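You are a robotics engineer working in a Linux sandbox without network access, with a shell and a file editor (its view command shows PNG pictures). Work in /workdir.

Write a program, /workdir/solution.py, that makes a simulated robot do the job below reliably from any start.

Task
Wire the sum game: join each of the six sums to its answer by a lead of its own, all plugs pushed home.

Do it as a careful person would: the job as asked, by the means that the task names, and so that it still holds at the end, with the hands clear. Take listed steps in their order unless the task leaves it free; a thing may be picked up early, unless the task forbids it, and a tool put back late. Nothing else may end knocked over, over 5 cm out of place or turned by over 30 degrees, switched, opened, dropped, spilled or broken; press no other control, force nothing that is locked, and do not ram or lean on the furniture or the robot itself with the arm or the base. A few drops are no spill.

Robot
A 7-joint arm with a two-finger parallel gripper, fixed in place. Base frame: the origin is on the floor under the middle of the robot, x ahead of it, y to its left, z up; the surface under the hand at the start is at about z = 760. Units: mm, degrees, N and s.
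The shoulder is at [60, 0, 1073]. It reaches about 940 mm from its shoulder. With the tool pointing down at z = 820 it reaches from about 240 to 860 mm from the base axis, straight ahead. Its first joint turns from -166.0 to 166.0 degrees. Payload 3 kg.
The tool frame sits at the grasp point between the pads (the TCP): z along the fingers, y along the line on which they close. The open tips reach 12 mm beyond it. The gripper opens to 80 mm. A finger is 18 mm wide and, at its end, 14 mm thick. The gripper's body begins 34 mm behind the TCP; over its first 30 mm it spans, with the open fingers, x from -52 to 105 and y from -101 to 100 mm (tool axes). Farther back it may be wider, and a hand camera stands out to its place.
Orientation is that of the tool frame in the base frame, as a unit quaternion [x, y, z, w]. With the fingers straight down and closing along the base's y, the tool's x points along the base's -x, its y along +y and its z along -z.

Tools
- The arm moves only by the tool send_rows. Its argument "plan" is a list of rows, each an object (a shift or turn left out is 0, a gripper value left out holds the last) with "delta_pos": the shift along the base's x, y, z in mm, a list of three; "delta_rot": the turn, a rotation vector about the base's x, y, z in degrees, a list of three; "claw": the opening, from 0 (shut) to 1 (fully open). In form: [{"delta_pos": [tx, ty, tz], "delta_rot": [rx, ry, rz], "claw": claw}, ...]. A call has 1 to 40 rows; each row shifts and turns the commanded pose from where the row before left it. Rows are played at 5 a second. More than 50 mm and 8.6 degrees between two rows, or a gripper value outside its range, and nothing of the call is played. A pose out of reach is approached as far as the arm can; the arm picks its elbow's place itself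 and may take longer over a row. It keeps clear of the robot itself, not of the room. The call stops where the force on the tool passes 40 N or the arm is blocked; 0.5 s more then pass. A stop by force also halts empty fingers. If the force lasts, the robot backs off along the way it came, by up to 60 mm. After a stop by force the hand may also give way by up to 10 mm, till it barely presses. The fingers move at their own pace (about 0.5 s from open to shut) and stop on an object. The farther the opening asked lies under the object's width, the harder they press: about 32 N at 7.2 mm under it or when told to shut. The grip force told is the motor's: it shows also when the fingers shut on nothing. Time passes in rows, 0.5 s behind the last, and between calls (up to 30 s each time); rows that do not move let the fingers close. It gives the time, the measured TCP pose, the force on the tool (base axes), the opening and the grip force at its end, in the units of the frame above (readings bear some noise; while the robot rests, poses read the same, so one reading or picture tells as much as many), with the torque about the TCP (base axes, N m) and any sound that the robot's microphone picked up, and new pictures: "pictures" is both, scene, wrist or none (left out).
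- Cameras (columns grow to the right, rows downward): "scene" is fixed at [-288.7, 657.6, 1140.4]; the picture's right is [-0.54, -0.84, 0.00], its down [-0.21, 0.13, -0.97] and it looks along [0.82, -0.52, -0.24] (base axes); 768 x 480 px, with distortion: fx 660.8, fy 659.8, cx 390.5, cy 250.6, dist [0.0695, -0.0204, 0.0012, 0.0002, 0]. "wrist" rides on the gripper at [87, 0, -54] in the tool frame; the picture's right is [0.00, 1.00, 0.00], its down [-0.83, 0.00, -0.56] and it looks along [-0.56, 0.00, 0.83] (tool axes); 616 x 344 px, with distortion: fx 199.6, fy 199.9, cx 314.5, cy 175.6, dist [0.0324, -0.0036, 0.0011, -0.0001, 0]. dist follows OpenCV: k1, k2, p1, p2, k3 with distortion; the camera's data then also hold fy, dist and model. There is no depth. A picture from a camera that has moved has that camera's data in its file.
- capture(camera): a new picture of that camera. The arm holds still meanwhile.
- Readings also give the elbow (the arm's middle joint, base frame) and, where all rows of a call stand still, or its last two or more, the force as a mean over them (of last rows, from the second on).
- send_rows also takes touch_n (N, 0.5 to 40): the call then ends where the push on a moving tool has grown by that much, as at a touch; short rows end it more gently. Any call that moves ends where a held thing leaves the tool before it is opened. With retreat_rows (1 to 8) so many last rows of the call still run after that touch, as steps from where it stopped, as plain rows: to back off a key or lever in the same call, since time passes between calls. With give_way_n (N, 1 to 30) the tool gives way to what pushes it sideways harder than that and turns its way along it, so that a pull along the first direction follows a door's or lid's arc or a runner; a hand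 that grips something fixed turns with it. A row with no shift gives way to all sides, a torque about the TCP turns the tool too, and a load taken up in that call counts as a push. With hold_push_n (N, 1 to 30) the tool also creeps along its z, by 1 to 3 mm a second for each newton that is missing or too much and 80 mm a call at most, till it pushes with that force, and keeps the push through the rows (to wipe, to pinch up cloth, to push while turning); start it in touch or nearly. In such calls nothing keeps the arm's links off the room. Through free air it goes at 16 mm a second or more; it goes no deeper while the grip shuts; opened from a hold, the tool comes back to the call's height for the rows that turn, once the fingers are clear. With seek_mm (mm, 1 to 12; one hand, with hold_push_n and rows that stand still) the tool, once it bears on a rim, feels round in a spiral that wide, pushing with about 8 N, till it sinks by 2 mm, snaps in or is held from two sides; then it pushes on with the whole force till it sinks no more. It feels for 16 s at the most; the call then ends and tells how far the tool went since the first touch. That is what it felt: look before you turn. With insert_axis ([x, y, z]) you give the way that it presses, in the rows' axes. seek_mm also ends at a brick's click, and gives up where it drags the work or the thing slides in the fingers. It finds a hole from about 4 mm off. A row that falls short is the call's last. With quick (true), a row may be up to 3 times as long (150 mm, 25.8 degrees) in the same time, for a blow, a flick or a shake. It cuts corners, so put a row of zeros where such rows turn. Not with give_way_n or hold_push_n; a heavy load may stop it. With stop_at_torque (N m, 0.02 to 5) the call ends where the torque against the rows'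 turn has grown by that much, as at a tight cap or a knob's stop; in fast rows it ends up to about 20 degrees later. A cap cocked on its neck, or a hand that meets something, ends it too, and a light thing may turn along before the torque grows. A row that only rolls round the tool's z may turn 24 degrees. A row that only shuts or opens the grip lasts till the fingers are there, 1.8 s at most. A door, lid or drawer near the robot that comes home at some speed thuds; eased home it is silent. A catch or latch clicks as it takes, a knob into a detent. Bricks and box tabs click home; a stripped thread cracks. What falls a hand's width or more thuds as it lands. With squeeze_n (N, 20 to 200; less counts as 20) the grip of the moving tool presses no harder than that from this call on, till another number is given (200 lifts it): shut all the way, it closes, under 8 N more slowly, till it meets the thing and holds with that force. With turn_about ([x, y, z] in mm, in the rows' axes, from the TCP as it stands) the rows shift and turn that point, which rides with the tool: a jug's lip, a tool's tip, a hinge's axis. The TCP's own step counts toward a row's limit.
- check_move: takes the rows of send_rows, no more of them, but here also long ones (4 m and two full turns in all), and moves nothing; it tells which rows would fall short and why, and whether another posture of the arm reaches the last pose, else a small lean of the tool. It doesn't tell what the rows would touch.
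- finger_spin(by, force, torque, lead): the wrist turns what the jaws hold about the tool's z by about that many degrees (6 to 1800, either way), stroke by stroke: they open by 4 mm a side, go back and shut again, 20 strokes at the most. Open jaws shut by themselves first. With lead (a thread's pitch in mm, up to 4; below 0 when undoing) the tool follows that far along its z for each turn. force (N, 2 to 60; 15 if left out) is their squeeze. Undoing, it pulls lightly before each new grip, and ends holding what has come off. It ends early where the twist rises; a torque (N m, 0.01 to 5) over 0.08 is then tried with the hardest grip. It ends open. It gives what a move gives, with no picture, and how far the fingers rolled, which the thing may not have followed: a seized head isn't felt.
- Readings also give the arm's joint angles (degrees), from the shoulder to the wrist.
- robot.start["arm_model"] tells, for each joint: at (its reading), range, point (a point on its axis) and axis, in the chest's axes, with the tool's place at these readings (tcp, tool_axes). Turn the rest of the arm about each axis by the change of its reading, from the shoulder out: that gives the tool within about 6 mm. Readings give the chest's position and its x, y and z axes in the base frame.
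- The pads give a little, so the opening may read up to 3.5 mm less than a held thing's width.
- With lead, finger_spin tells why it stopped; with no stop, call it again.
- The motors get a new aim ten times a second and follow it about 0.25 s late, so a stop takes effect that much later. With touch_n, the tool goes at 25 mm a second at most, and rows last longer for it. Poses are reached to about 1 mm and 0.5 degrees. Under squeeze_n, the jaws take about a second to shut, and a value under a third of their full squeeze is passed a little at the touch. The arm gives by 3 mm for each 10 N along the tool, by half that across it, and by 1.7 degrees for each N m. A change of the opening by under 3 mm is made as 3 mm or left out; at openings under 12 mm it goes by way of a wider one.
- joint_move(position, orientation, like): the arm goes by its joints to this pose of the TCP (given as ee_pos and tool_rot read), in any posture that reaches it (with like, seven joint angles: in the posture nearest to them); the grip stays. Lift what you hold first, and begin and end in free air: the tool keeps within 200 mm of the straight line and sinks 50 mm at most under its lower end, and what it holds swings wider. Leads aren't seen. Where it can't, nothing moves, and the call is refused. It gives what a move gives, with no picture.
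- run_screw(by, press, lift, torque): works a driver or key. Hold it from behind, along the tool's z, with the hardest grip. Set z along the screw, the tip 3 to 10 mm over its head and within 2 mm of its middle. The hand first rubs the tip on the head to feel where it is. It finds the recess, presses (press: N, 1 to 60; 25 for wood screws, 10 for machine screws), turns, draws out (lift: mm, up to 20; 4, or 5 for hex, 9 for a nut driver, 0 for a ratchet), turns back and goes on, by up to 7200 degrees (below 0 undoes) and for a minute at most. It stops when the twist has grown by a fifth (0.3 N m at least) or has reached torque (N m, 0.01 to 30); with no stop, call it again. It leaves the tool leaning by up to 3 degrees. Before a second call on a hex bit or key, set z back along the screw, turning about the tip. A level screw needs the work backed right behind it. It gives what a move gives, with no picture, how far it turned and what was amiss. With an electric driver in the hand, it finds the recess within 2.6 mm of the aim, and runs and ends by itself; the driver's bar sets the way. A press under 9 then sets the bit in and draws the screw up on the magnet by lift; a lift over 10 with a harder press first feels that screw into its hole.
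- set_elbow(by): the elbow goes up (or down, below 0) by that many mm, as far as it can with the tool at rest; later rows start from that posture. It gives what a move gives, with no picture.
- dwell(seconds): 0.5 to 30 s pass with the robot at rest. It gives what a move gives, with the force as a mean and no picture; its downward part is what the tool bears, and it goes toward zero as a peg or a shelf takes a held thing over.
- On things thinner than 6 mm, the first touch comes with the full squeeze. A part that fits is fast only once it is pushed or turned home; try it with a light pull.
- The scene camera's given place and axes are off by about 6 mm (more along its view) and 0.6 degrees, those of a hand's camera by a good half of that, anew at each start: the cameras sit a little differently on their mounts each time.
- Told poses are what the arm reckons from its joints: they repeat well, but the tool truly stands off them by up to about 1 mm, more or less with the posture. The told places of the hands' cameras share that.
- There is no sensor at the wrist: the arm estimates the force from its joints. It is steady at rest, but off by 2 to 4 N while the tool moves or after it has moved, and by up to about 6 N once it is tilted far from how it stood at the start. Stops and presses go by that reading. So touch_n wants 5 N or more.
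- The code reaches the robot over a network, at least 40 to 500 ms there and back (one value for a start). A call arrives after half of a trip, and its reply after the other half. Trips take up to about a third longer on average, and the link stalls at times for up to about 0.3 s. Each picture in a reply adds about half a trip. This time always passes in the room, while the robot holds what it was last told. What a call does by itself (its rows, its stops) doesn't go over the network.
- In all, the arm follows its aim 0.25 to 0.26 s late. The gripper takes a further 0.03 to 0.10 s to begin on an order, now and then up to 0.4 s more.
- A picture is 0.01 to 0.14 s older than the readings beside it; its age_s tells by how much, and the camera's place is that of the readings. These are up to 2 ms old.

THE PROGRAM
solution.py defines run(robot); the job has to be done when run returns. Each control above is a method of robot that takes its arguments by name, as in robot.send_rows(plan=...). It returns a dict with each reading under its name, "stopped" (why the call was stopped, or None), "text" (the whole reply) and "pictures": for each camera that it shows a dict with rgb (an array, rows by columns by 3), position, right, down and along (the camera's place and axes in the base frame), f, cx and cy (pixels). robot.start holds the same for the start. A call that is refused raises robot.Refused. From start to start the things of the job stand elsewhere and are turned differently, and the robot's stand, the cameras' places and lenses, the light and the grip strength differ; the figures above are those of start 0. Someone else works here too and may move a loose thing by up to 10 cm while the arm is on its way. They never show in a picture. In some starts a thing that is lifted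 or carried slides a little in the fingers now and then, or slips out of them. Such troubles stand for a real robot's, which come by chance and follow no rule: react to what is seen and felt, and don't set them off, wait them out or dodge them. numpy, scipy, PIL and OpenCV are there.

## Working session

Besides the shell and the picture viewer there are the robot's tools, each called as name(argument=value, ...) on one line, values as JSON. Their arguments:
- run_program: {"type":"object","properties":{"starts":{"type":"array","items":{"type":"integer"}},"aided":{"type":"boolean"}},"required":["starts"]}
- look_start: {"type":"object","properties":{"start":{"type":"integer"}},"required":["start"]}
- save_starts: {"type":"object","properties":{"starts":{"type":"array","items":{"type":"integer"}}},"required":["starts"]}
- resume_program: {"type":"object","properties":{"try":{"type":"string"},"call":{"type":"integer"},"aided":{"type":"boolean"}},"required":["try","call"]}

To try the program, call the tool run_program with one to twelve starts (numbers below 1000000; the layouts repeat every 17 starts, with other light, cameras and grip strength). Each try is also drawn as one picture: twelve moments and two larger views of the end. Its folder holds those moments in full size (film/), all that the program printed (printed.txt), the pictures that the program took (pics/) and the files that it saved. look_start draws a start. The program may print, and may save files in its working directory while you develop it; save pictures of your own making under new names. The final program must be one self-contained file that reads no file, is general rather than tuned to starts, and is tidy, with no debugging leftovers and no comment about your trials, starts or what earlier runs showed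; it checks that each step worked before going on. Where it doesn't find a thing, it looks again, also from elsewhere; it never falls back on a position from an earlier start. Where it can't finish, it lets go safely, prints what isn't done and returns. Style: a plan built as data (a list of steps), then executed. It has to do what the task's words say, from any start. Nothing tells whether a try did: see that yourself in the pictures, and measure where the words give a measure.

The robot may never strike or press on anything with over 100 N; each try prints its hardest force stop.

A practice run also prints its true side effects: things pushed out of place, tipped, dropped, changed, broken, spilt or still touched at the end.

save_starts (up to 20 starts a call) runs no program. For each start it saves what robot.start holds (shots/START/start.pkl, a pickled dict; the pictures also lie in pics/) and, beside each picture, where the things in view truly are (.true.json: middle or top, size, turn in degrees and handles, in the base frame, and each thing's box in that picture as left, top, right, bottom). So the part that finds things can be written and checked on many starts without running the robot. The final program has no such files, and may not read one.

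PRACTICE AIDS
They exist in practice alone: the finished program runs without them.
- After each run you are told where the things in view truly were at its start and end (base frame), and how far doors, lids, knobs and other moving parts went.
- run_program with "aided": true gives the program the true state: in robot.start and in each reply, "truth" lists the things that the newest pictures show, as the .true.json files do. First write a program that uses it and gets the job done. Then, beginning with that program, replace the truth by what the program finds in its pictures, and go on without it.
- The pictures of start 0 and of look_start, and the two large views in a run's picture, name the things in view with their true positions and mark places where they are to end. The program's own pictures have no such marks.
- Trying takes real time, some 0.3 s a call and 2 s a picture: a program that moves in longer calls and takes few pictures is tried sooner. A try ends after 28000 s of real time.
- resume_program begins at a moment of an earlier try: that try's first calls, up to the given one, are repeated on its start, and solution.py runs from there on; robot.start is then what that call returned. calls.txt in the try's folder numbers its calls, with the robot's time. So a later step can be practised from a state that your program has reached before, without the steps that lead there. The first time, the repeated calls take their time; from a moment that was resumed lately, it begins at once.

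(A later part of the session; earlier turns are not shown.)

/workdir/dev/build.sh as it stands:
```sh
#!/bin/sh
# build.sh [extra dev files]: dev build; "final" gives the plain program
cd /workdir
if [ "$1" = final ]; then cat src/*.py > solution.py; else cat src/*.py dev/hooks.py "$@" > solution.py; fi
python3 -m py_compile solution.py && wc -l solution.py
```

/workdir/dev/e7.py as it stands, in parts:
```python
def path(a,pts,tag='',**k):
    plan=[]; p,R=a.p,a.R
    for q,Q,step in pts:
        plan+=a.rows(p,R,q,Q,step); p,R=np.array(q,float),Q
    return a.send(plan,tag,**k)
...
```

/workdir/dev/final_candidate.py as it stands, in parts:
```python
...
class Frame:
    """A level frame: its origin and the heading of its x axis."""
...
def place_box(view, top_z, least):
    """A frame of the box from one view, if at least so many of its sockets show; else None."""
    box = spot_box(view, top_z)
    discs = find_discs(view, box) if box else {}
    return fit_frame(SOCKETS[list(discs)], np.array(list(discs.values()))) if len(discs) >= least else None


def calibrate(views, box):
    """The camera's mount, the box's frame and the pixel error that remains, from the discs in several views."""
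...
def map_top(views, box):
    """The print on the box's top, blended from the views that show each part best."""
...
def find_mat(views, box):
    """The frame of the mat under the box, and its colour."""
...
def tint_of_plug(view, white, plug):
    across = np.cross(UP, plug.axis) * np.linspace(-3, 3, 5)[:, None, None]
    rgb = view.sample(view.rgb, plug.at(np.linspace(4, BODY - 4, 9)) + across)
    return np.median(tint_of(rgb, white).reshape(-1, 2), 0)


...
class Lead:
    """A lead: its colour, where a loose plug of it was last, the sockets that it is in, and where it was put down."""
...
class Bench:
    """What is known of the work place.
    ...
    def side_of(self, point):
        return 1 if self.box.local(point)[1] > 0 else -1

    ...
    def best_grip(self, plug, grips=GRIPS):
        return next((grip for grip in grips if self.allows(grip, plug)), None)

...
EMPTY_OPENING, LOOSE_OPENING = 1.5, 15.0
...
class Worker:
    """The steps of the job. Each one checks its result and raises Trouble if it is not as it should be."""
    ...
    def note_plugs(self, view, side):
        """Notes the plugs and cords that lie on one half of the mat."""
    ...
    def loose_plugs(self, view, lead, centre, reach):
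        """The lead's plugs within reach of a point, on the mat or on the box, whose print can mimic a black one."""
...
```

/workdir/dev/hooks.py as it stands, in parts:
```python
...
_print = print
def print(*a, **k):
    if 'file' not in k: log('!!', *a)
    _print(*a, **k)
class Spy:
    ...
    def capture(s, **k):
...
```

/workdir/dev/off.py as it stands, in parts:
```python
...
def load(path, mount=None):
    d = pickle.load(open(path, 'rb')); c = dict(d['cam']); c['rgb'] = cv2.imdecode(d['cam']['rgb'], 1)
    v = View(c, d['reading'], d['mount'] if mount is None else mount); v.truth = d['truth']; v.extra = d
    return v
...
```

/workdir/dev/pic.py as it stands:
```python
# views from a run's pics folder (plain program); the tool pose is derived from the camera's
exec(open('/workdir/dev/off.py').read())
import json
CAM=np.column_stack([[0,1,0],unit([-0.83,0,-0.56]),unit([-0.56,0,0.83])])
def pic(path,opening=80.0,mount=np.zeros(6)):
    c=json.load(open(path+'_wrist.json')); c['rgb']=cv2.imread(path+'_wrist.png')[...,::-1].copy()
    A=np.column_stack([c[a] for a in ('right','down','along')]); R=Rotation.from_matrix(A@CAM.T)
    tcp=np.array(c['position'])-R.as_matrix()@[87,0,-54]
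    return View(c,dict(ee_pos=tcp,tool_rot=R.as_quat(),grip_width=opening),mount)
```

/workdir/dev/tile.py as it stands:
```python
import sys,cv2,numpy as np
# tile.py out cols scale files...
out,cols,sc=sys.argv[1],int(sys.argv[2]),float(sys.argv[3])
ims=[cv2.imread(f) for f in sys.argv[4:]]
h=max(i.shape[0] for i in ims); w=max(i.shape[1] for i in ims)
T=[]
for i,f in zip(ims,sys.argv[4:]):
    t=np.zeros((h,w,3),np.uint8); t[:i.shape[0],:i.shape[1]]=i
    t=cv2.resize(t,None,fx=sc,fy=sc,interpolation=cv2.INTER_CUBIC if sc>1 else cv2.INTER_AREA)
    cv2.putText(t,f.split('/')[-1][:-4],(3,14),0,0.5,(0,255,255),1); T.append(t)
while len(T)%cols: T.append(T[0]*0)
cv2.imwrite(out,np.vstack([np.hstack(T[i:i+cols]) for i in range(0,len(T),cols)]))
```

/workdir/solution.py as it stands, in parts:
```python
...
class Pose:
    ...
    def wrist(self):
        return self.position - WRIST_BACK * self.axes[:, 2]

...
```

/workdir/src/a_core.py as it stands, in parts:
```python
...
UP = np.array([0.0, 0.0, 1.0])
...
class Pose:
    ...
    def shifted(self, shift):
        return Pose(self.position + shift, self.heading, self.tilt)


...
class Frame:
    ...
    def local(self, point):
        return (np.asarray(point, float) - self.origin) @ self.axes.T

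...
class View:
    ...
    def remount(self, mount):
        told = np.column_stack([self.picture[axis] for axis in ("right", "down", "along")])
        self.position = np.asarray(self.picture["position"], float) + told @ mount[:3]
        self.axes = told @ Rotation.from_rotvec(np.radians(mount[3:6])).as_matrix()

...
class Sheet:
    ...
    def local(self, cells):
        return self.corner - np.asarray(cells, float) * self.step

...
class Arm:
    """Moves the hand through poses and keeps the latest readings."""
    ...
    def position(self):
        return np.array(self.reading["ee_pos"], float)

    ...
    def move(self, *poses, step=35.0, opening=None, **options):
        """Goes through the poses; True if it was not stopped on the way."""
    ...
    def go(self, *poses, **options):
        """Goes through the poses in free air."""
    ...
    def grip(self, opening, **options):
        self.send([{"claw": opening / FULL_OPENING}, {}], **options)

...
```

View /workdir/v/a.png

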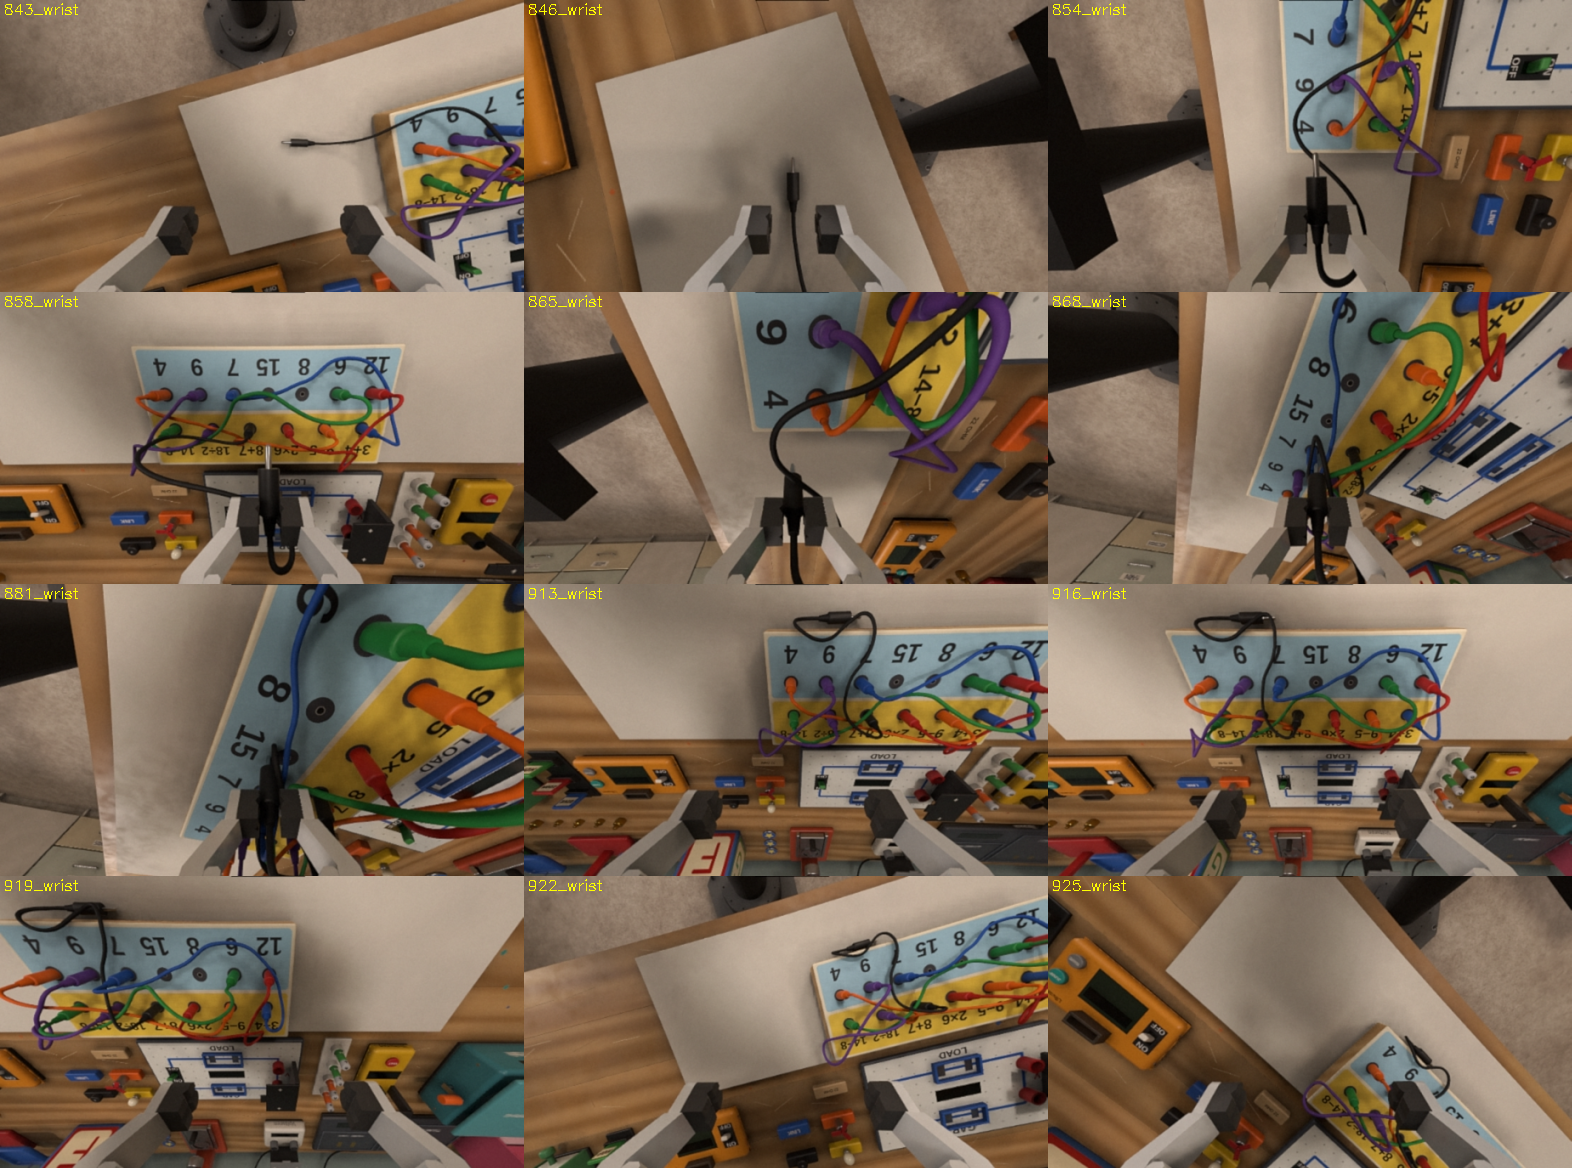

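```bash
cd /workdir && d=runs/037_start231/pics; python3 dev/tile.py v/a.png 2 1.25 $(for n in 881 928 931 946; do echo $d/${n}_wrist.png; done); sed -n 812,850p runs/037_start231/calls.txt | awk '{printf "%s:%.1f:%s  ", $1,$2-p,$NF; p=$2}'; head -3 runs/037_start231/calls.txt; cat dev/hooks.py; ls runs/037_start231/film
```

```text
812:1609.5:send_rows  813:1.1:send_rows  814:1.2:send_rows  815:1.2:send_rows  816:1.2:send_rows  817:1.4:dwell  818:0.5:capture  819:1.5:send_rows  820:8.9:send_rows  821:5.7:send_rows  822:1.2:send_rows  823:1.2:send_rows  824:1.1:send_rows  825:1.5:send_rows  826:1.2:send_rows  827:1.4:send_rows  828:1.5:send_rows  829:1.4:send_rows  830:1.1:send_rows  831:1.1:send_rows  832:1.1:send_rows  833:1.6:send_rows  834:2.0:send_rows  835:1.3:send_rows  836:1.6:send_rows  837:1.4:send_rows  838:1.4:send_rows  839:1.4:send_rows  840:1.3:send_rows  841:1.3:send_rows  842:1.2:send_rows  843:2.3:send_rows  844:1.5:send_rows  845:2.5:send_rows  846:5.4:send_rows  847:4.6:send_rows  848:1.4:dwell  849:0.4:capture  850:2.4:send_rows  1 1.2 s send_rows
2 3.5 s joint_move
3 5.0 s dwell


# ---- practice only
import pickle, traceback, functools
np.set_printoptions(precision=1, suppress=True, linewidth=200)
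LOG = open('log.txt', 'w', buffering=1)
def log(*a): print(*a, file=LOG)
_print = print
def print(*a, **k):
    if 'file' not in k: log('!!', *a)
    _print(*a, **k)
class Spy:
    def __init__(s, robot):
        s.r = robot; s.start = robot.start; s.Refused = robot.Refused; s.n = 0; s.last = robot.start; s.calls = 0; s.truth = None; s.tag = ''
    def send_rows(s, **k):
        L = s.last = s.r.send_rows(**k); s.calls += 1
        o = ' '.join(f'{a[:2]}{b:g}' for a, b in k.items() if a != 'plan')
        log(f"   #{s.calls} t{L['time_s']:.0f} n{len(k['plan'])} dz{sum(r.get('delta_pos', (0, 0, 0))[2] for r in k['plan']):.1f} p{L['ee_pos']} F{L['contact_force']} w{L['grip_width']} q{[round(q) for q in L['joint angles']]} {o} {(L['stopped'] or '')[:60]} {L.get('sound') or ''}")
        return L
    def joint_move(s, **k):
        try: L = s.last = s.r.joint_move(**k)
        except s.Refused as e: log('!! JOINT refused', e); raise
        finally: s.calls += 1
        log(f"   JOINT #{s.calls} t{L['time_s']:.0f} p{L['ee_pos']} q{[round(q) for q in L['joint angles']]} {L['stopped']}")
        return L
    def dwell(s, **k):
        L = s.last = s.r.dwell(**k); s.calls += 1
        return L
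    def capture(s, **k):
        L = s.r.capture(**k); s.calls += 1; s.truth = L.get('truth')
        c = dict(L['pictures'][k['camera']]); c['rgb'] = cv2.imencode('.png', c['rgb'])[1]
        w = WORKER[0]
        pickle.dump(dict(cam=c, reading={a: s.last[a] for a in ('ee_pos', 'tool_rot', 'grip_width')}, truth=s.truth, mount=w.arm.mount, tag=s.tag, state=state(w)), open(f'v{s.n:03d}.pkl', 'wb'))
        near = ''
        if s.truth and w.held:
            R = w.arm.axes
            for t in s.truth:
                if t['name'].endswith('plug') and np.linalg.norm(np.array(t['centre']) - w.arm.position) < 35:
                    near += f" {t['name']} in tool {(np.array(t['centre']) - w.arm.position) @ R} tilt {t.get('tilt')}"
        log(f'   #{s.calls} pic v{s.n:03d}{near}'); s.n += 1
        return L
WORKER = []
def state(w):
    b = w.bench
    if b is None: return None
    return dict(box=(b.box.origin, b.box.heading), mat=(b.mat.origin, b.mat.heading), white=b.white, leads=[(l.tint, l.place, list(l.sockets)) for l in b.leads],
                lying=[(p.front, p.axis) for p in b.lying], held=w.held and (w.held.front, w.held.axis), grip=w.grip and (w.grip.tilt, w.grip.turn), lead=getattr(w, 'cur', None), more=dict(sightings=list(w.sightings)), strewn=b.strewn[::4])
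def brief(x):
    b = WORKER[0].bench
    if isinstance(x, Pose): return 'Pose'
    if isinstance(x, Plug):
        if np.linalg.norm(x.front) < 100: return f'Held({x.front} a{np.degrees(np.arctan2(x.axis[0], x.axis[2])):.1f} s{x.score:.2f})'
        return f'Plug({b.box.local(x.front)} z{x.front[2] - b.box.origin[2]:.1f} h{wrap(x.heading - b.box.heading):.0f} s{x.score:.2f})'
    if isinstance(x, (list, tuple)): return '[' + ', '.join(map(brief, x)) + ']'
    if isinstance(x, Frame): return f'Frame({x.origin} {x.heading:.1f})'
    if isinstance(x, Lead): return f'Lead{[id(l) for l in b.leads].index(id(x))}{x.tint}'
    if isinstance(x, float): return f'{x:.2f}'
    return str(x)
def watch(owner, name, step=False):
    f = getattr(owner, name) if owner else globals()[name]
    @functools.wraps(f)
    def g(*a, **k):
        if step:
            w = a[0]; w.arm.robot.tag = name; log(f'== {name}', brief(a[1:]), f'#{w.arm.robot.calls}')
            if len(a) > 1 and isinstance(a[1], Lead): w.cur = [id(l) for l in w.bench.leads].index(id(a[1]))
        r = f(*a, **k)
        if r is not None: log(f'  > {name}', brief(r))
        return r
    setattr(owner, name, g) if owner else globals().__setitem__(name, g)
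for n in ('survey', 'take', 'draw_out', 'pick', 'put_down', 'stand_up', 'lay_out', 'insert', 'press', 'back_off', 'tug', 'recover', 'inspect'): watch(Worker, n, True)
for n in ('find', 'loose_plugs', 'follow_box', 'seat', 'bear_down'): watch(Worker, n)
_comb = Worker.comb
def comb(s, socket, heading, way):
    log('  > COMB', socket, round(wrap(heading - s.bench.box.heading)), way); return _comb(s, socket, heading, way)
Worker.comb = comb
_clasp = Worker.clasp
def clasp(s, home, height):
    n = s.arm.robot.calls; r = _clasp(s, home, height); log('  > CLASP', r, (s.arm.robot.calls - n + 1) // 3, round(s.arm.position[2] - home.position[2], 1), s.arm.opening); return r
Worker.clasp = clasp
_gauge = Worker.gauge
def gauge(s, *a):
    try: return _gauge(s, *a)
    finally: log('  > gauged', brief(s.held), np.round(s.sightings, 1).tolist())
Worker.gauge = gauge
_probe = Worker.probe
def probe(s, hole, misses):
    r = _probe(s, hole, misses); log('  > PROBES', len(misses), np.array(misses).tolist() and np.round(misses, 1).tolist(), 'hit', r and hole.local(s.tip)); return r
Worker.probe = probe
_push = Arm.push
def push(s, force, floor, *a):
    r = _push(s, force, floor, *a); log('  > REBOUND', force, round(s.position[2] - r, 1)); log('  > PUSH', force, round(r - WORKER[0].bench.box.origin[2] - 37, 1)); return r
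Arm.push = push
_press = Worker.press
def press(s, lead, socket):
    try: return _press(s, lead, socket)
    finally: pickle.dump(s.bench.top, open('top.pkl', 'wb'))
Worker.press = press
_inspect = Worker.inspect
def inspect(s):
    try: return _inspect(s)
    finally:
        log('  > FILLED', sorted(s.bench.filled))
        for t in s.arm.robot.truth or []:
            if t['name'].endswith('plug'):
                c = np.array(t['centre']); d = s.bench.box.local(c) - SOCKETS; k = np.linalg.norm(d, axis=1).argmin()
                log('  > END', t['name'], k, d[k], round(c[2] - s.bench.box.origin[2], 1), t.get('tilt'))
Worker.inspect = inspect
PLUG_IN = (Worker.take, Worker.stand_up, Worker.lay_out, Worker.insert, Worker.press, Worker.back_off)
for n in ('fit_held', 'place_box'): watch(None, n)
_see = see_through
def see_through(*a):
    r = _see(*a); log('  > BARE', np.round(r, 2).tolist()); return r
watch(Bench, 'free_spot')
_init = Worker.__init__
def init(s, robot): WORKER.append(s); s.bench = None; _init(s, robot)
Worker.__init__ = init
_run = run
def run(robot):
    spy = Spy(robot)
    try: _run(spy)
    except Exception:
        log(traceback.format_exc()); _print(traceback.format_exc()[-600:])
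    if WORKER[0].bench: pickle.dump(WORKER[0].bench.top, open('top.pkl', 'wb'))
00_0s.png
01_49s.png
02_110s.png
03_181s.png
04_290s.png
05_460s.png
06_708s.png
07_873s.png
08_1082s.png
09_1341s.png
10_1657s.png
11_2021s.png
```

View /workdir/v/a.png

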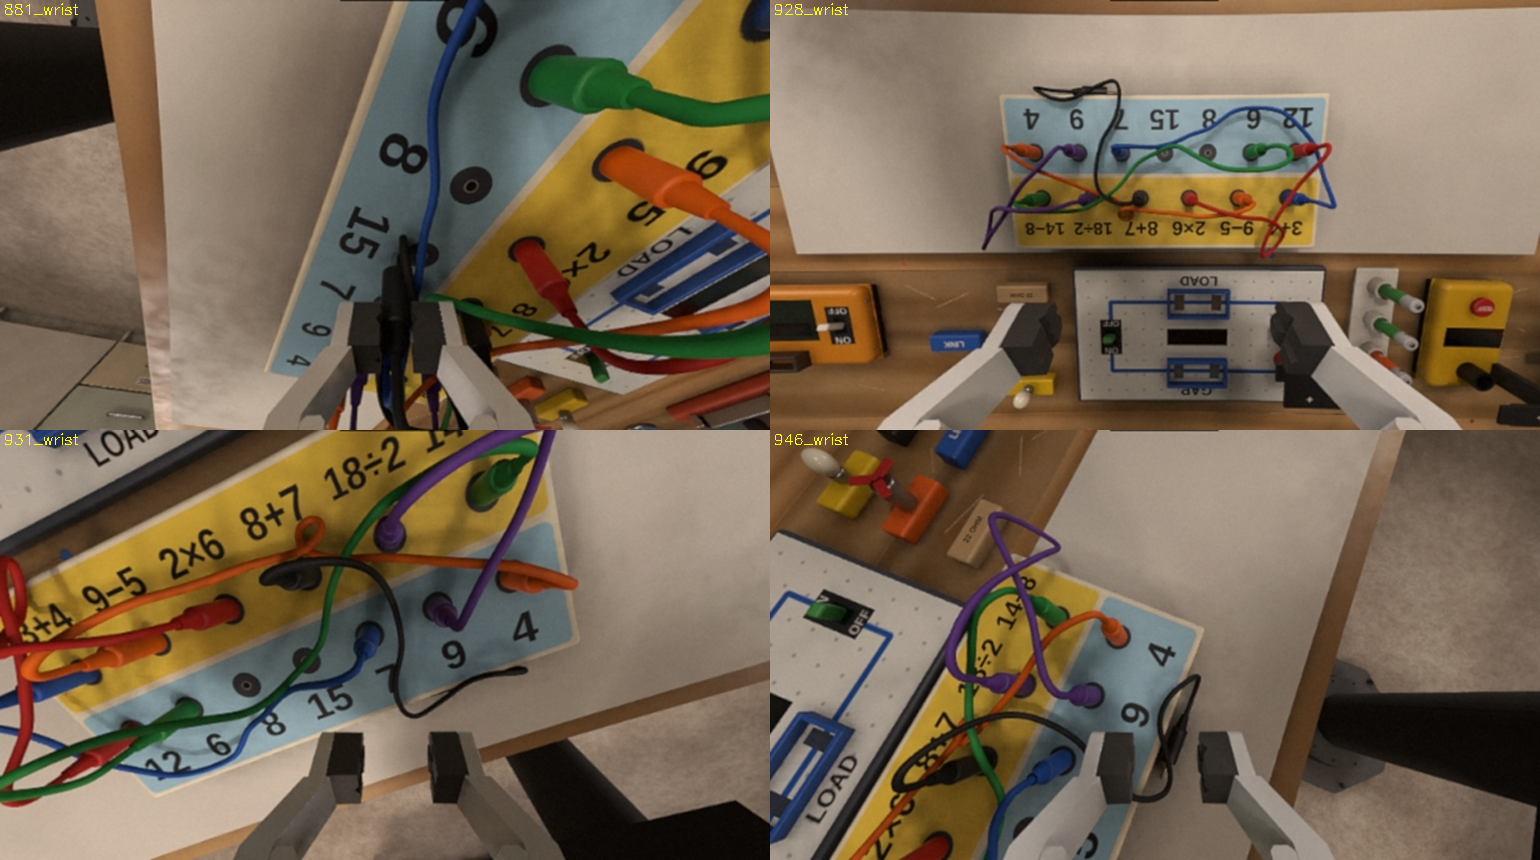

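```bash
cd /workdir && cat > dev/ends.py <<'E'
import sys,glob,cv2,numpy as np
T=[]
for run in sorted(glob.glob(f'/workdir/runs/{sys.argv[1]}_start*')):
    P=sorted(glob.glob(run+'/pics/*_wrist.png'),key=lambda p:int(p.split('/')[-1].split('_')[0]))[-3:]
    a=cv2.imread(P[0])[70:200,340:500]; b=cv2.imread(P[2])[70:200,110:270]
    t=cv2.resize(np.hstack([a,b]),None,fx=2,fy=2,interpolation=cv2.INTER_CUBIC)
    t=(255*(t/255.)**0.7).astype(np.uint8)
    cv2.putText(t,run[-3:],(3,18),0,0.7,(0,255,255),2); T.append(t)
while len(T)%3: T.append(T[0]*0)
cv2.imwrite('/workdir/v/a.png',np.vstack([np.hstack(T[i:i+3]) for i in range(0,len(T),3)]))
E
python3 dev/ends.py 037; ls dev
```

```text
_state.py
at.py
build.sh
cal0.py
calls.py
chk.py
chk2.py
chk3.py
crop.py
e1.py
e10.py
e11.py
e12.py
e13.py
e2.py
e3.py
e4.py
e5.py
e6.py
e7.py
e8.py
e9.py
ed.py
ends.py
final_candidate.py
first2.py
first4.py
g1.py
g2.py
g3.py
g4.py
g5.py
g6.py
g7.py
hooks.py
lg.sh
lib0.py
mk_state.py
off.py
pic.py
pr.sh
reb.py
seg.sh
seq.py
src_016
src_017
src_023
src_029
src_031
src_033
sum.py
sweep.py
t1.py
t10.py
t11.py
t12.py
t13.py
t2.py
t3.py
t4.py
t5.py
t6.py
t7.py
t8.py
t9.py
t_spot.py
tile.py
vis.py
x1.py
x10.py
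x2.py
x3.py
x4.py
x5.py
x6.py
x7.py
x8.py
x9.py
```

View /workdir/v/a.png

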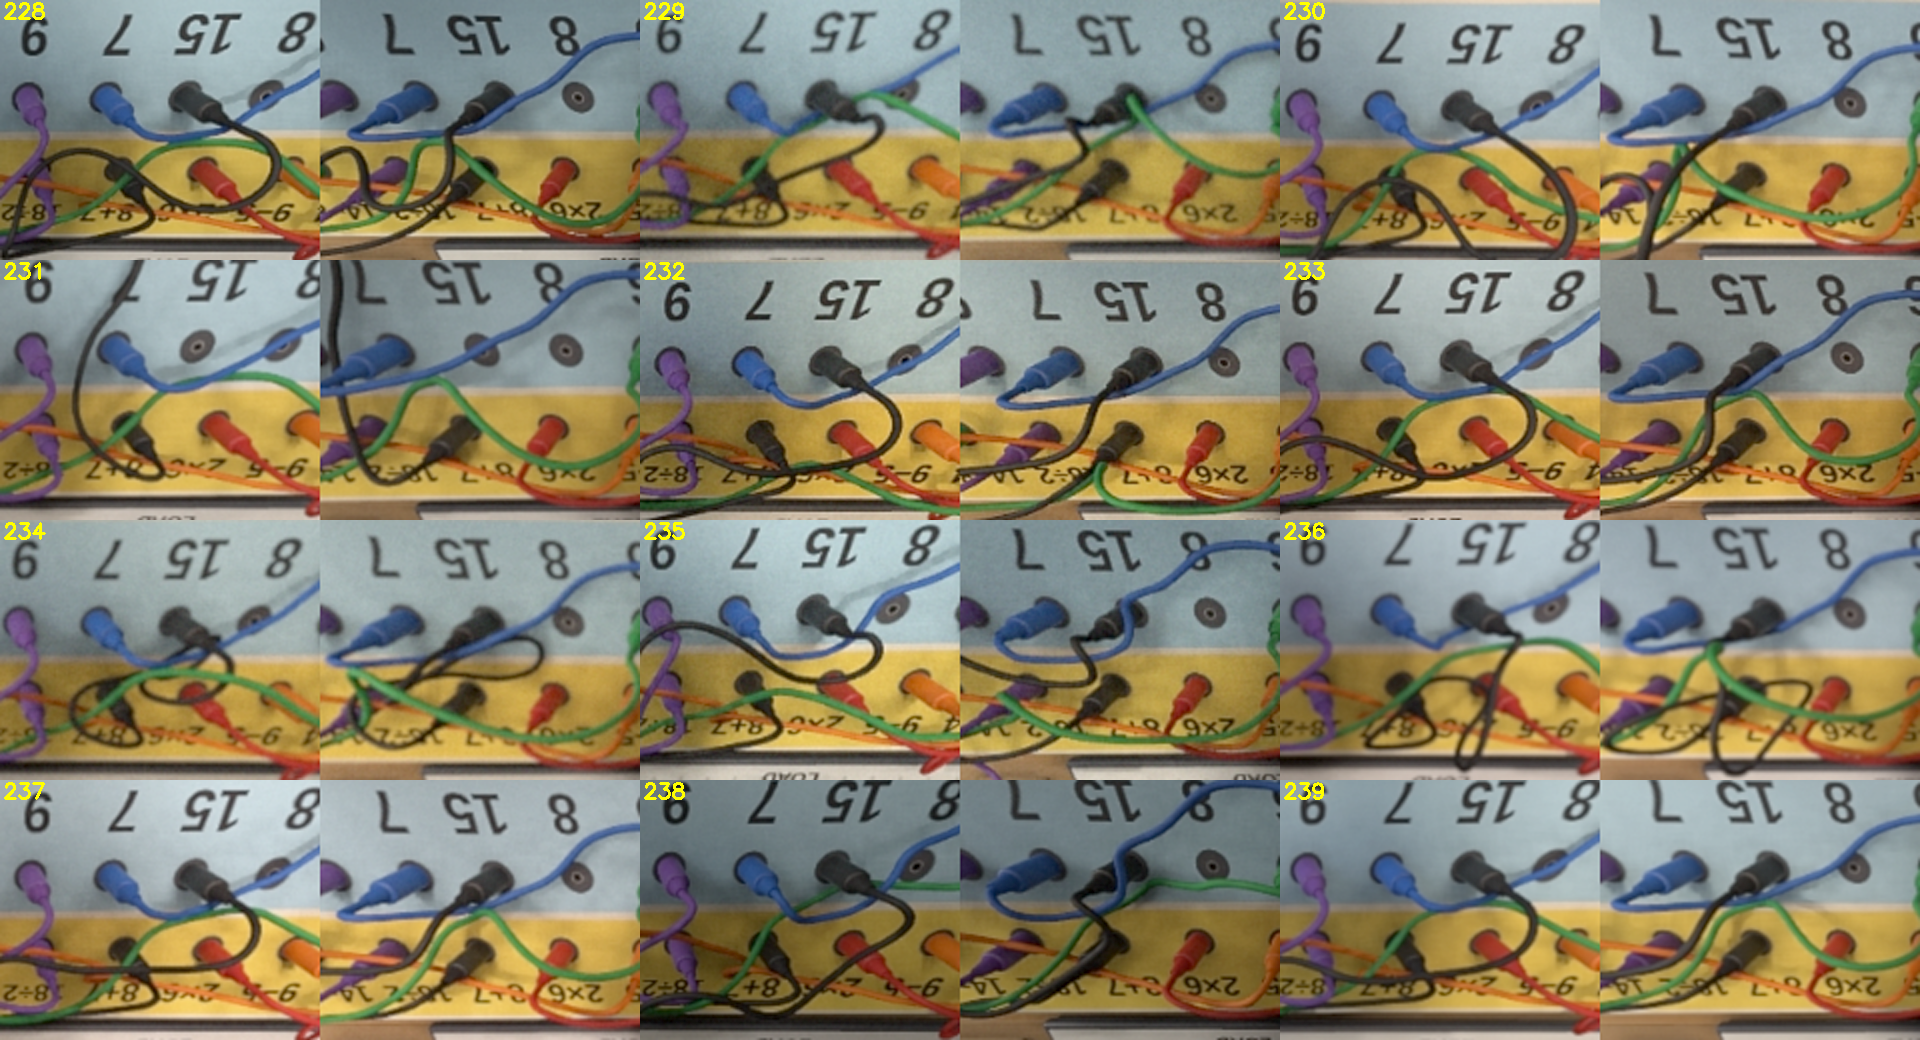

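```bash
cd /workdir && cp -r src dev/src_037 && cat dev/mk_state.py && cat dev/x10.py && cut -c1-300 dev/_state.py | head -30; cat > dev/y1.py <<'E'

def run(robot):
    arm = Arm(robot)
    def show(t):
        r = arm.reading; _print(t, r['ee_pos'], r['contact_force'], r['grip_width'], r.get('stopped'), r.get('sound'))
    def pics():
        robot.capture(camera='wrist'); robot.capture(camera='scene')
    show('start'); pics()
    arm.grip(LOOSE_OPENING); show('open'); pics()
    z0 = arm.position[2]
    arm.go(arm.aim.shifted(UP * (805 + 80 - z0)), step=12.0); show('slack'); pics()
    for i in range(11):
        arm.move(arm.aim.shifted(UP * 10), step=5.0, touch_n=6.0); show(i)
        if i % 3 == 1: pics()
E
dev/build.sh dev/y1.py
```

```text
# mk_state.py run picnumber : writes dev/_state.py that restores the worker as it was at that picture
import sys, pickle, base64, cv2, numpy as np, zlib
run, n = sys.argv[1], int(sys.argv[2])
d = pickle.load(open(f'/workdir/runs/{run}/v{n:03d}.pkl', 'rb'))
top = pickle.load(open(f'/workdir/runs/{run}/top.pkl', 'rb'))
def plain(x):
    if isinstance(x, np.ndarray): return ('nd', x.tolist())
    if isinstance(x, dict): return {k: plain(v) for k, v in x.items()}
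    if isinstance(x, (list, tuple)): return [plain(v) for v in x]
    if isinstance(x, np.generic): return x.item()
    return x
blob = base64.b64encode(zlib.compress(pickle.dumps(dict(state=plain(d['state']), mount=plain(d['mount']), top=cv2.imencode('.png', (top * 255).astype(np.uint8))[1].tobytes())))).decode()
open('/workdir/dev/_state.py', 'w').write(f'''
import base64, zlib
def restore(robot):
    def back(x):
        if isinstance(x, tuple) and x and x[0] == 'nd': return np.array(x[1])
        if isinstance(x, dict): return {{k: back(v) for k, v in x.items()}}
        if isinstance(x, list): return [back(v) for v in x]
        return x
    d = pickle.loads(zlib.decompress(base64.b64decode("{blob}")))
    s = back(d['state']); w = Worker(robot); w.arm.mount = back(d['mount'])
    top = cv2.imdecode(np.frombuffer(d['top'], np.uint8), 0).astype(np.float32) / 255
    w.bench = Bench(Frame(*s['box']), top, Frame(*s['mat']), s['white'], [Lead(*l) for l in s['leads']], [Plug(*p) for p in s['lying']])
    w.held = s['held'] and Plug(*s['held']); w.grip = s['grip'] and Grip(*s['grip']); w.cur = s['lead']
    for k, v in s.get('more', {{}}).items(): setattr(w, k, v)
    return w
''')

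def part_test(w, plan):
    arm, b = w.arm, w.bench
    for side, back, n in ((1, 12, 0), (-1, 20, 0)):
        lead = sorted((l for l in b.leads if b.side_of(l.place) == side), key=lambda l: b.mat.local(l.place)[0])[n]
        try:
            plug, _ = w.find(lead)
            log('== PARTTEST', side)
            p = Pose(plug.at(back) + UP * 8.5 - level(b.mat.heading) * 24, b.mat.heading + 180)
            w.travel(p, opening=0)
            arm.go(p.shifted(level(b.mat.heading) * (37 if side > 0 else 62)), step=4.0)
            arm.lift(60)
            for step in plan:
                if step.lead is lead: carry_out(w, step)
        except Trouble as t:
            print('T', t); w.recover(lead, 0 if side > 0 else 5)
    return False
execute = part_test

import base64, zlib
def restore(robot):
    def back(x):
        if isinstance(x, tuple) and x and x[0] == 'nd': return np.array(x[1])
        if isinstance(x, dict): return {k: back(v) for k, v in x.items()}
        if isinstance(x, list): return [back(v) for v in x]
        return x
    d = pickle.loads(zlib.decompress(base64.b64decode("eJx8fXcg1l/7P7KprJCUPRr2VnGTbLJXyMzeo4z7di+ys6koLZQISZGEZJVKk3YqlIbSkNDvnOf5fp/v97nu7/Prn4+PV9e5zrj2dc47MmvpQjLTP/4QSxRz2eLifeMDS/CPK/yi9pd4oR9YIgPwf80I8eRMwfCmZTMC0fWn7TLzXjNCluzI/gfOzIEZJWYE08jc1TuMiIG5KyJ84zFBMNs/qGJvcr9cNO4wI6S8GX8Twp5rRsjkx
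    s = back(d['state']); w = Worker(robot); w.arm.mount = back(d['mount'])
    top = cv2.imdecode(np.frombuffer(d['top'], np.uint8), 0).astype(np.float32) / 255
    w.bench = Bench(Frame(*s['box']), top, Frame(*s['mat']), s['white'], [Lead(*l) for l in s['leads']], [Plug(*p) for p in s['lying']])
    w.held = s['held'] and Plug(*s['held']); w.grip = s['grip'] and Grip(*s['grip']); w.cur = s['lead']
    for k, v in s.get('more', {}).items(): setattr(w, k, v)
    return w
1774 solution.py
```

resume_program(try="037_start231", call=843)

```text
start 231: the program ran to its end; ended at 1691 s after 27 calls; force stops 0; side effects: none; picture: runs/038_start231/film.png
truly, at the start (base frame, mm): red lead middle [508.0, 565.0, 772.0]; red plug middle [489.0, 466.0, 775.0], turned 76.0 degrees; red plug middle [527.0, 466.0, 775.0], turned 172.0 degrees; blue lead middle [583.0, 565.0, 772.0]; blue plug middle [565.0, 466.0, 775.0], turned 155.0 degrees; blue plug middle [603.0, 466.0, 775.0], turned 107.0 degrees; green lead middle [660.0, 565.0, 772.0]; green plug middle [641.0, 466.0, 775.0], turned 12.0 degrees; green plug middle [679.0, 466.0, 775.0], turned 170.0 degrees; orange lead middle [508.0, -65.0, 772.0]; orange plug middle [489.0, 35.0, 775.0], turned 155.0 degrees; orange plug middle [527.0, 35.0, 775.0], turned 11.0 degrees; purple lead middle [584.0, -65.0, 772.0]; purple plug middle [565.0, 35.0, 775.0], turned 156.0 degrees; purple plug middle [603.0, 35.0, 775.0], turned 11.0 degrees; black lead middle [660.0, -64.0, 772.0]
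truly, at the end (base frame, mm): red lead middle [650.0, 342.0, 839.0]; red plug middle [594.0, 376.0, 816.0], turned -92.0 degrees; red plug middle [638.0, 275.0, 816.0], turned 53.0 degrees; blue lead middle [593.0, 320.0, 834.0]; blue plug middle [638.0, 373.0, 816.0], turned -109.0 degrees; blue plug middle [594.0, 208.0, 816.0], turned 71.0 degrees; green lead middle [617.0, 242.0, 854.0]; green plug middle [594.0, 334.0, 816.0], turned -68.0 degrees; green plug middle [639.0, 128.0, 816.0], turned -21.0 degrees; orange lead middle [635.0, 219.0, 838.0]; orange plug middle [595.0, 124.0, 816.0], turned -72.0 degrees; orange plug middle [638.0, 324.0, 816.0], turned 150.0 degrees; purple lead middle [642.0, 127.0, 847.0]; purple plug middle [594.0, 166.0, 816.0], turned -68.0 degrees; purple plug middle [638.0, 177.0, 816.0], turned 112.0 degrees; black lead middle [574.0, 202.0, 827.0]
start [593.5, 251.3, 845.3] [-1.8, 1.0, 3.8] 6.9 None None
open [593.4, 251.2, 844.1] [-0.6, 0.3, 1.0] 14.8 None None
slack [593.3, 251.6, 883.9] [-1.2, 1.2, 0.6] 15.0 None None
0 [593.1, 251.9, 893.7] [-0.9, -0.6, 1.4] 14.8 None None
1 [592.8, 251.8, 903.7] [-0.4, 0.2, 0.7] 14.8 None None
2 [593.1, 251.6, 913.9] [-0.5, 0.5, -1.5] 14.8 None None
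3 [592.9, 251.7, 923.3] [-0.4, -0.5, -0.5] 14.8 None None
4 [592.7, 251.7, 933.9] [1.3, -0.4, -0.9] 14.8 None None
5 [593.3, 251.6, 943.5] [-0.7, -0.2, 0.0] 14.8 None None
6 [593.0, 251.7, 953.8] [0.1, -1.0, 0.9] 14.8 None None
7 [592.8, 251.5, 963.5] [0.3, -0.5, -0.2] 14.8 None None
8 [592.8, 251.4, 974.0] [-1.5, 0.2, 1.6] 14.8 None None
9 [592.8, 251.3, 983.7] [0.0, 0.4, 1.4] 14.8 None None
10 [592.8, 251.3, 993.9] [0.4, -0.6, 0.1] 14.8 None None
```

```bash
cd /workdir && dev/build.sh final && md5sum solution.py && ls runs/038_start231/pics | grep png | tr '\n' ' ' && python3 - <<'E'
import glob,cv2,numpy as np
W=sorted(glob.glob('runs/038_start231/pics/*wrist.png')); S=sorted(glob.glob('runs/038_start231/pics/*scene.png'))
W=W[-7:];S=S[-7:]
T=[]
for w,s in zip(W,S):
    a=cv2.resize(cv2.imread(w)[130:344,215:415],(374,400),interpolation=cv2.INTER_CUBIC)
    b=cv2.resize(cv2.imread(s)[190:350,310:470],(400,400),interpolation=cv2.INTER_CUBIC)
    T.append((255*(np.hstack([a,b])/255.)**0.65).astype(np.uint8))
T.append(T[0]*0)
cv2.imwrite('v/a.png',np.vstack([np.hstack(T[i:i+2]) for i in range(0,8,2)]))
E
```

```text
1637 solution.py
827bf861260595d6f9c736c5edaf3aa9  solution.py
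909_wrist.png 910_scene.png 912_wrist.png 913_scene.png 915_wrist.png 916_scene.png 919_wrist.png 920_scene.png 924_wrist.png 925_scene.png 929_wrist.png 930_scene.png 934_wrist.png 935_scene.png 
```

View /workdir/v/a.png

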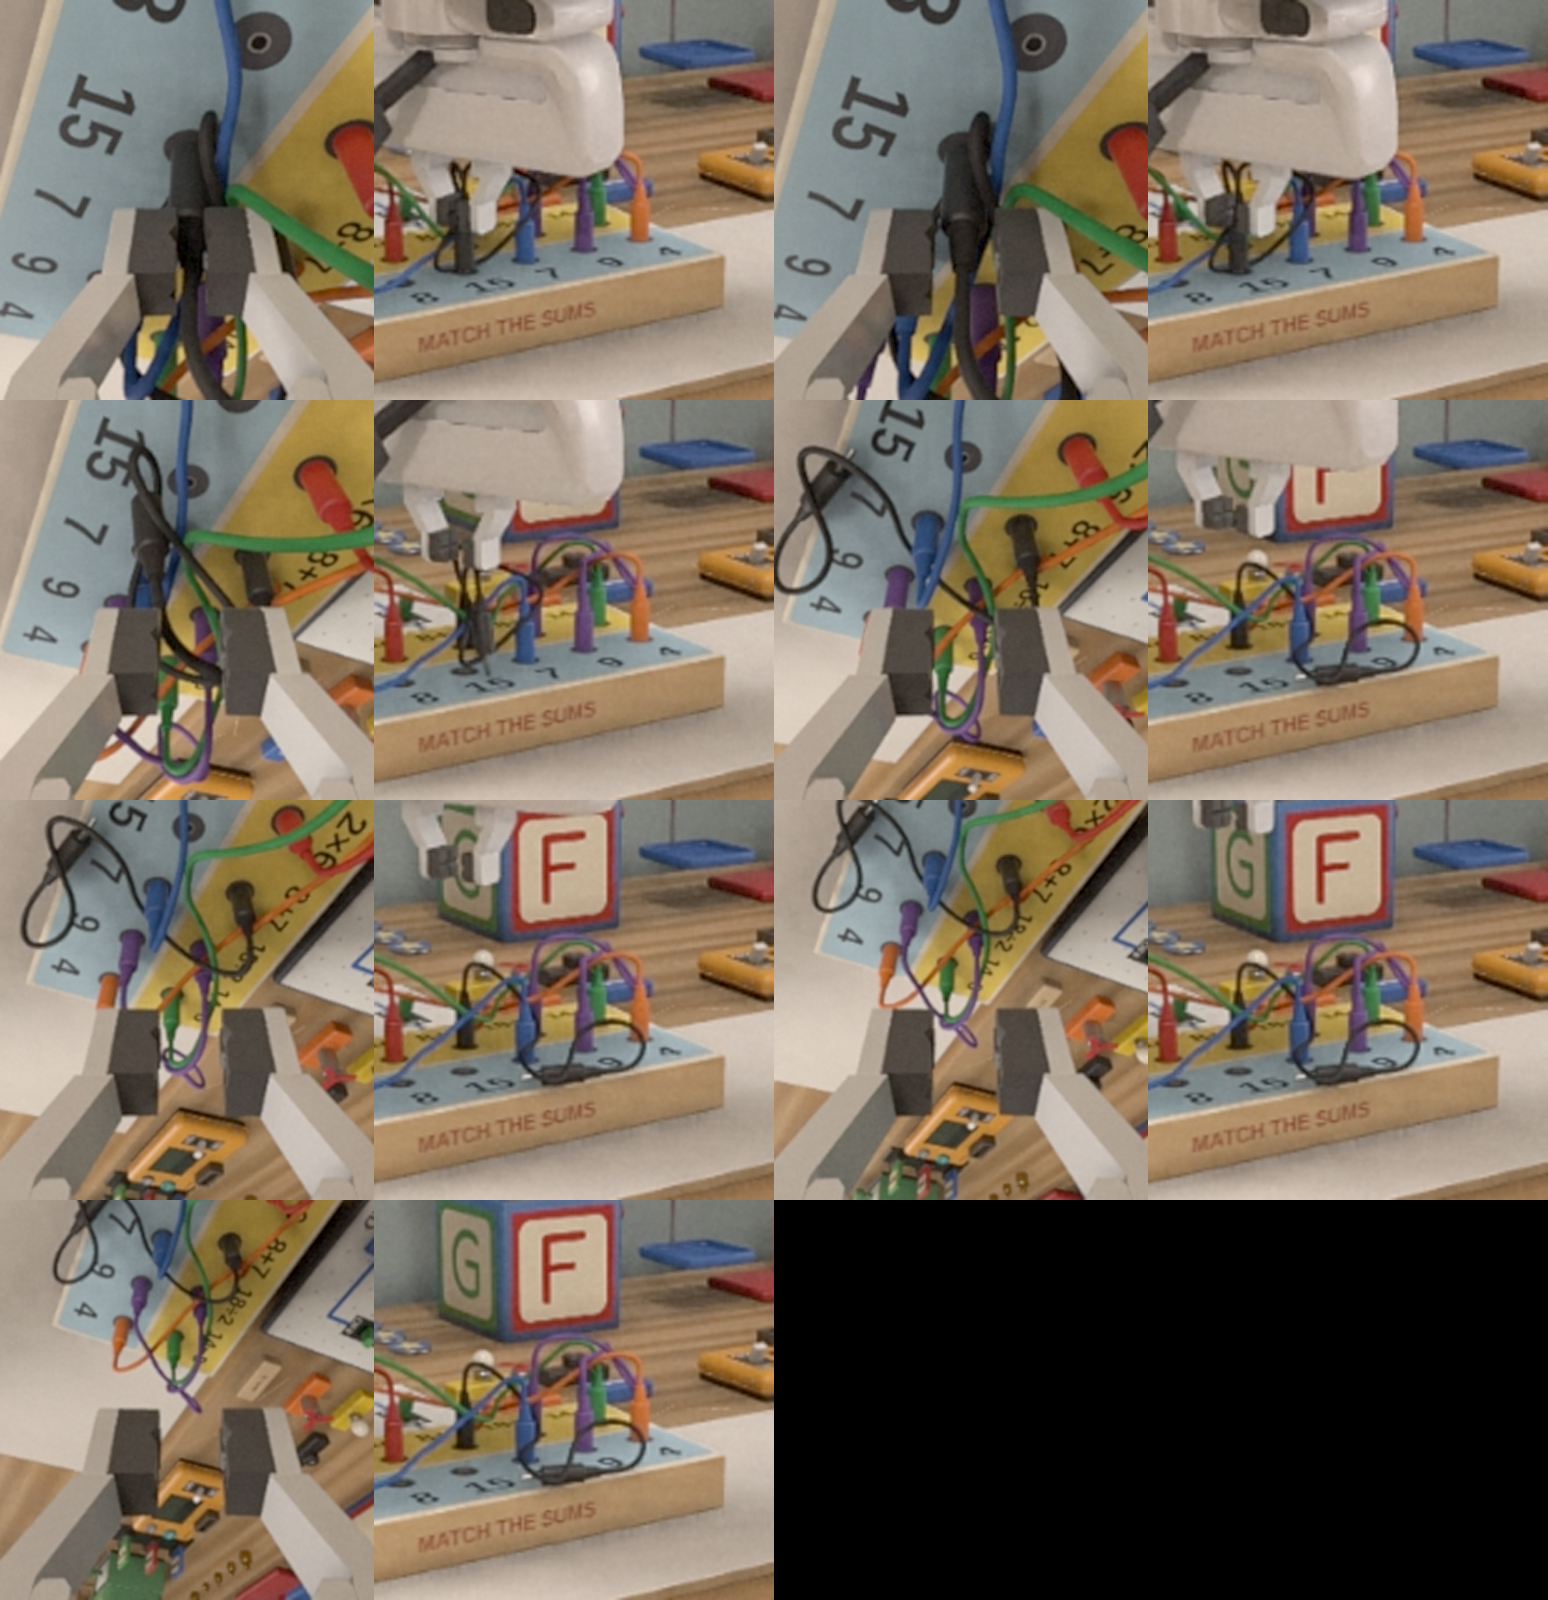

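```bash
cd /workdir && cat dev/reb.py | head -20; python3 dev/reb.py 036; cat > dev/y2.py <<'E'
exec(open('/workdir/dev/pic.py').read())
d='/workdir/runs/037_start231/pics/'
N=sorted(int(os.path.basename(p).split('_')[0]) for p in glob.glob(d+'*wrist.png'))
print(N[:13])
V=[pic(d+f'{n:03d}') for n in N[:12]]
i0=1 if N[0]==0 else 0
ov=V[i0+1]; box=place_box(ov,805.,10); views=V[i0+2:i0+8]
for _ in range(2): m,box,e=calibrate(views,box)
print(m,box,e); top=map_top(views,box); ov.remount(m); ends=V[i0+8:i0+10]
for v in ends: v.remount(m)
bench=Bench(box,top,*find_mat([ov,views[3]]+ends,box)); print(bench.mat, box.local(bench.mat.origin))
w=Worker.__new__(Worker); w.bench=bench
for view,side in zip(ends,(-1,1)):
    w.note_plugs(view,side)
    for plug in bench.lying:
        tint=tint_of_plug(view,bench.white,plug)
        if bench.side_of(plug.front)==side and plug.score>0.72 and all(np.linalg.norm(tint-l.tint)>0.3 for l in bench.leads): bench.leads.append(Lead(tint,plug.front))
print([l.tint for l in bench.leads])
pickle.dump((m,box.origin,box.heading,top,bench.mat.origin,bench.mat.heading,bench.white,[(l.tint,l.place) for l in bench.leads]),open('/workdir/dev/s231.pkl','wb'))
E
python3 dev/y2.py
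```

```text
import sys,glob,re
for run in sorted(glob.glob('/workdir/runs/'+sys.argv[1]+'_start*')):
    t=open(run+'/log.txt').read(); out=[]
    for seg in t.split('== '):
        m=re.match(r'press \[Lead\d\[.*?\], (\d+)\]',seg)
        if m:
            for r,p in re.findall(r'REBOUND 32.0 (\S+)\n  > PUSH 32.0 (\S+)',seg):
                if float(r)>0.35 or m[1] in '39': out.append(f'{m[1]}:{p}/{r}')
    misses=[int(x) for x in re.findall(r'PROBES (\d+)',t)]
    print(run[-8:],' '.join(out),'| misses',misses)
start107 3:1.2/0.0 9:2.2/0.2 | misses [0, 0, 0, 0, 0, 2, 0, 5, 10, 15, 17, 0, 0, 0, 0]
start202 3:0.3/0.0 9:0.1/0.1 | misses [0, 0, 0, 0, 0, 0, 0, 0, 0, 0, 0, 0]
start217 3:0.4/0.0 9:0.4/-0.1 | misses [3, 0, 0, 0, 0, 0, 0, 0, 0, 0, 0, 0]
start219 3:-0.2/0.1 9:0.2/0.2 | misses [0, 0, 0, 1, 0, 0, 0, 0, 0, 0, 0, 5, 6]
start220 3:2.0/0.1 9:0.7/0.0 | misses [0, 0, 1, 0, 0, 0, 0, 0, 0, 0, 0, 0]
start221 3:2.3/-0.1 9:1.8/0.1 | misses [2, 0, 0, 0, 0, 0, 1, 0, 0, 0, 0, 0]
start222 3:1.1/0.1 9:1.8/0.0 | misses [0, 0, 0, 0, 0, 0, 0, 0, 0, 0, 0, 0]
start223 3:2.3/0.0 9:2.2/0.0 | misses [0, 0, 0, 3, 0, 0, 3, 0, 0, 2, 0, 0]
start224 3:0.8/0.0 9:-0.3/0.1 | misses [0, 2, 0, 0, 0, 0, 0, 0, 0, 0, 2, 0]
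start225 3:-0.3/0.1 9:-0.2/0.0 | misses [0, 0, 0, 0, 0, 0, 0, 0, 0, 0, 0, 0]
start226 3:0.5/0.0 9:0.2/0.1 | misses [0, 0, 0, 0, 0, 0, 0, 0, 0, 0, 0, 0]
start227 3:0.0/0.0 9:1.6/0.0 | misses [0, 0, 0, 0, 0, 2, 0, 0, 3, 5, 6, 0, 0]
[0, 4, 9, 13, 17, 21, 24, 28, 32, 36, 40, 44, 48]
[ 0.4   0.17  7.86 -0.32  0.18  0.19] Frame(origin=array([615.25, 249.59, 805.59]), heading=np.float64(0.013793562413825792)) 0.13709545995014094
Frame(origin=array([579.25, 252.58, 770.09]), heading=np.float64(0.013793562413825792)) [-36.   3.]
[array([ 0.69, -0.65], dtype=float32), array([0.31, 0.68], dtype=float32), array([-0.  ,  0.03], dtype=float32), array([-0.74, -0.53], dtype=float32), array([-0.38,  0.6 ], dtype=float32), array([ 1.11, -0.03], dtype=float32)]
```

```bash
cd /workdir && md5sum solution.py runs/037_start231/solution.py dev/final_candidate.py && cat > dev/y3.py <<'E'
exec(open('/workdir/dev/pic.py').read())
m,o,h,top,mo,mh,white,L=pickle.load(open('/workdir/dev/s231.pkl','rb'))
bench=Bench(Frame(o,h),top,Frame(mo,mh),white,[Lead(*l) for l in L])
for l,s in zip(bench.leads,([12,1],[11,4],[3],[7,5],[0,10],[6,2])): l.sockets=s
w=Worker.__new__(Worker); w.bench=bench; lead=bench.leads[2]
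d='/workdir/runs/037_start231/pics/'
for n in (913,916,919,922,925,928,931,943,946):
    v=pic(d+f'{n:03d}',24. if n in(931,946) else 80.,m)
    P=w.loose_plugs(v,lead,bench.box.origin,200)
    print(n,bench.box.local(v.position),[(bench.box.local(p.front),round(p.front[2]-o[2]),round(p.heading),round(p.score,2),bench.best_grip(p)) for p in P])
E
timeout 200 python3 dev/y3.py
```

```text
827bf861260595d6f9c736c5edaf3aa9  solution.py
827bf861260595d6f9c736c5edaf3aa9  runs/037_start231/solution.py
827bf861260595d6f9c736c5edaf3aa9  dev/final_candidate.py
913 [ -85.56 -124.91] [(array([-80.8 , -52.75]), -30, 83, 0.7, None)]
916 [-85.92  -0.11] [(array([-80.81, -94.28]), -30, -81, 0.7, None)]
919 [-86.49 124.29] [(array([-84.54, -62.86]), -30, 101, 0.69, None)]
922 [ -35.85 -194.02] [(array([-83.34, -52.83]), -30, 87, 0.64, None)]
925 [ -33.56 -244.93] []
928 [ 3.86 -0.63] [(array([-58.44, -39.43]), 6, 146, 0.63, Grip(tilt=0, turn=12))]
931 [ 11.35 -70.39] []
943 [ 3.68 -0.93] [(array([ -69.29, -103.4 ]), 6, -84, 0.63, Grip(tilt=45, turn=16))]
946 [ -64.6  -100.35] []
```

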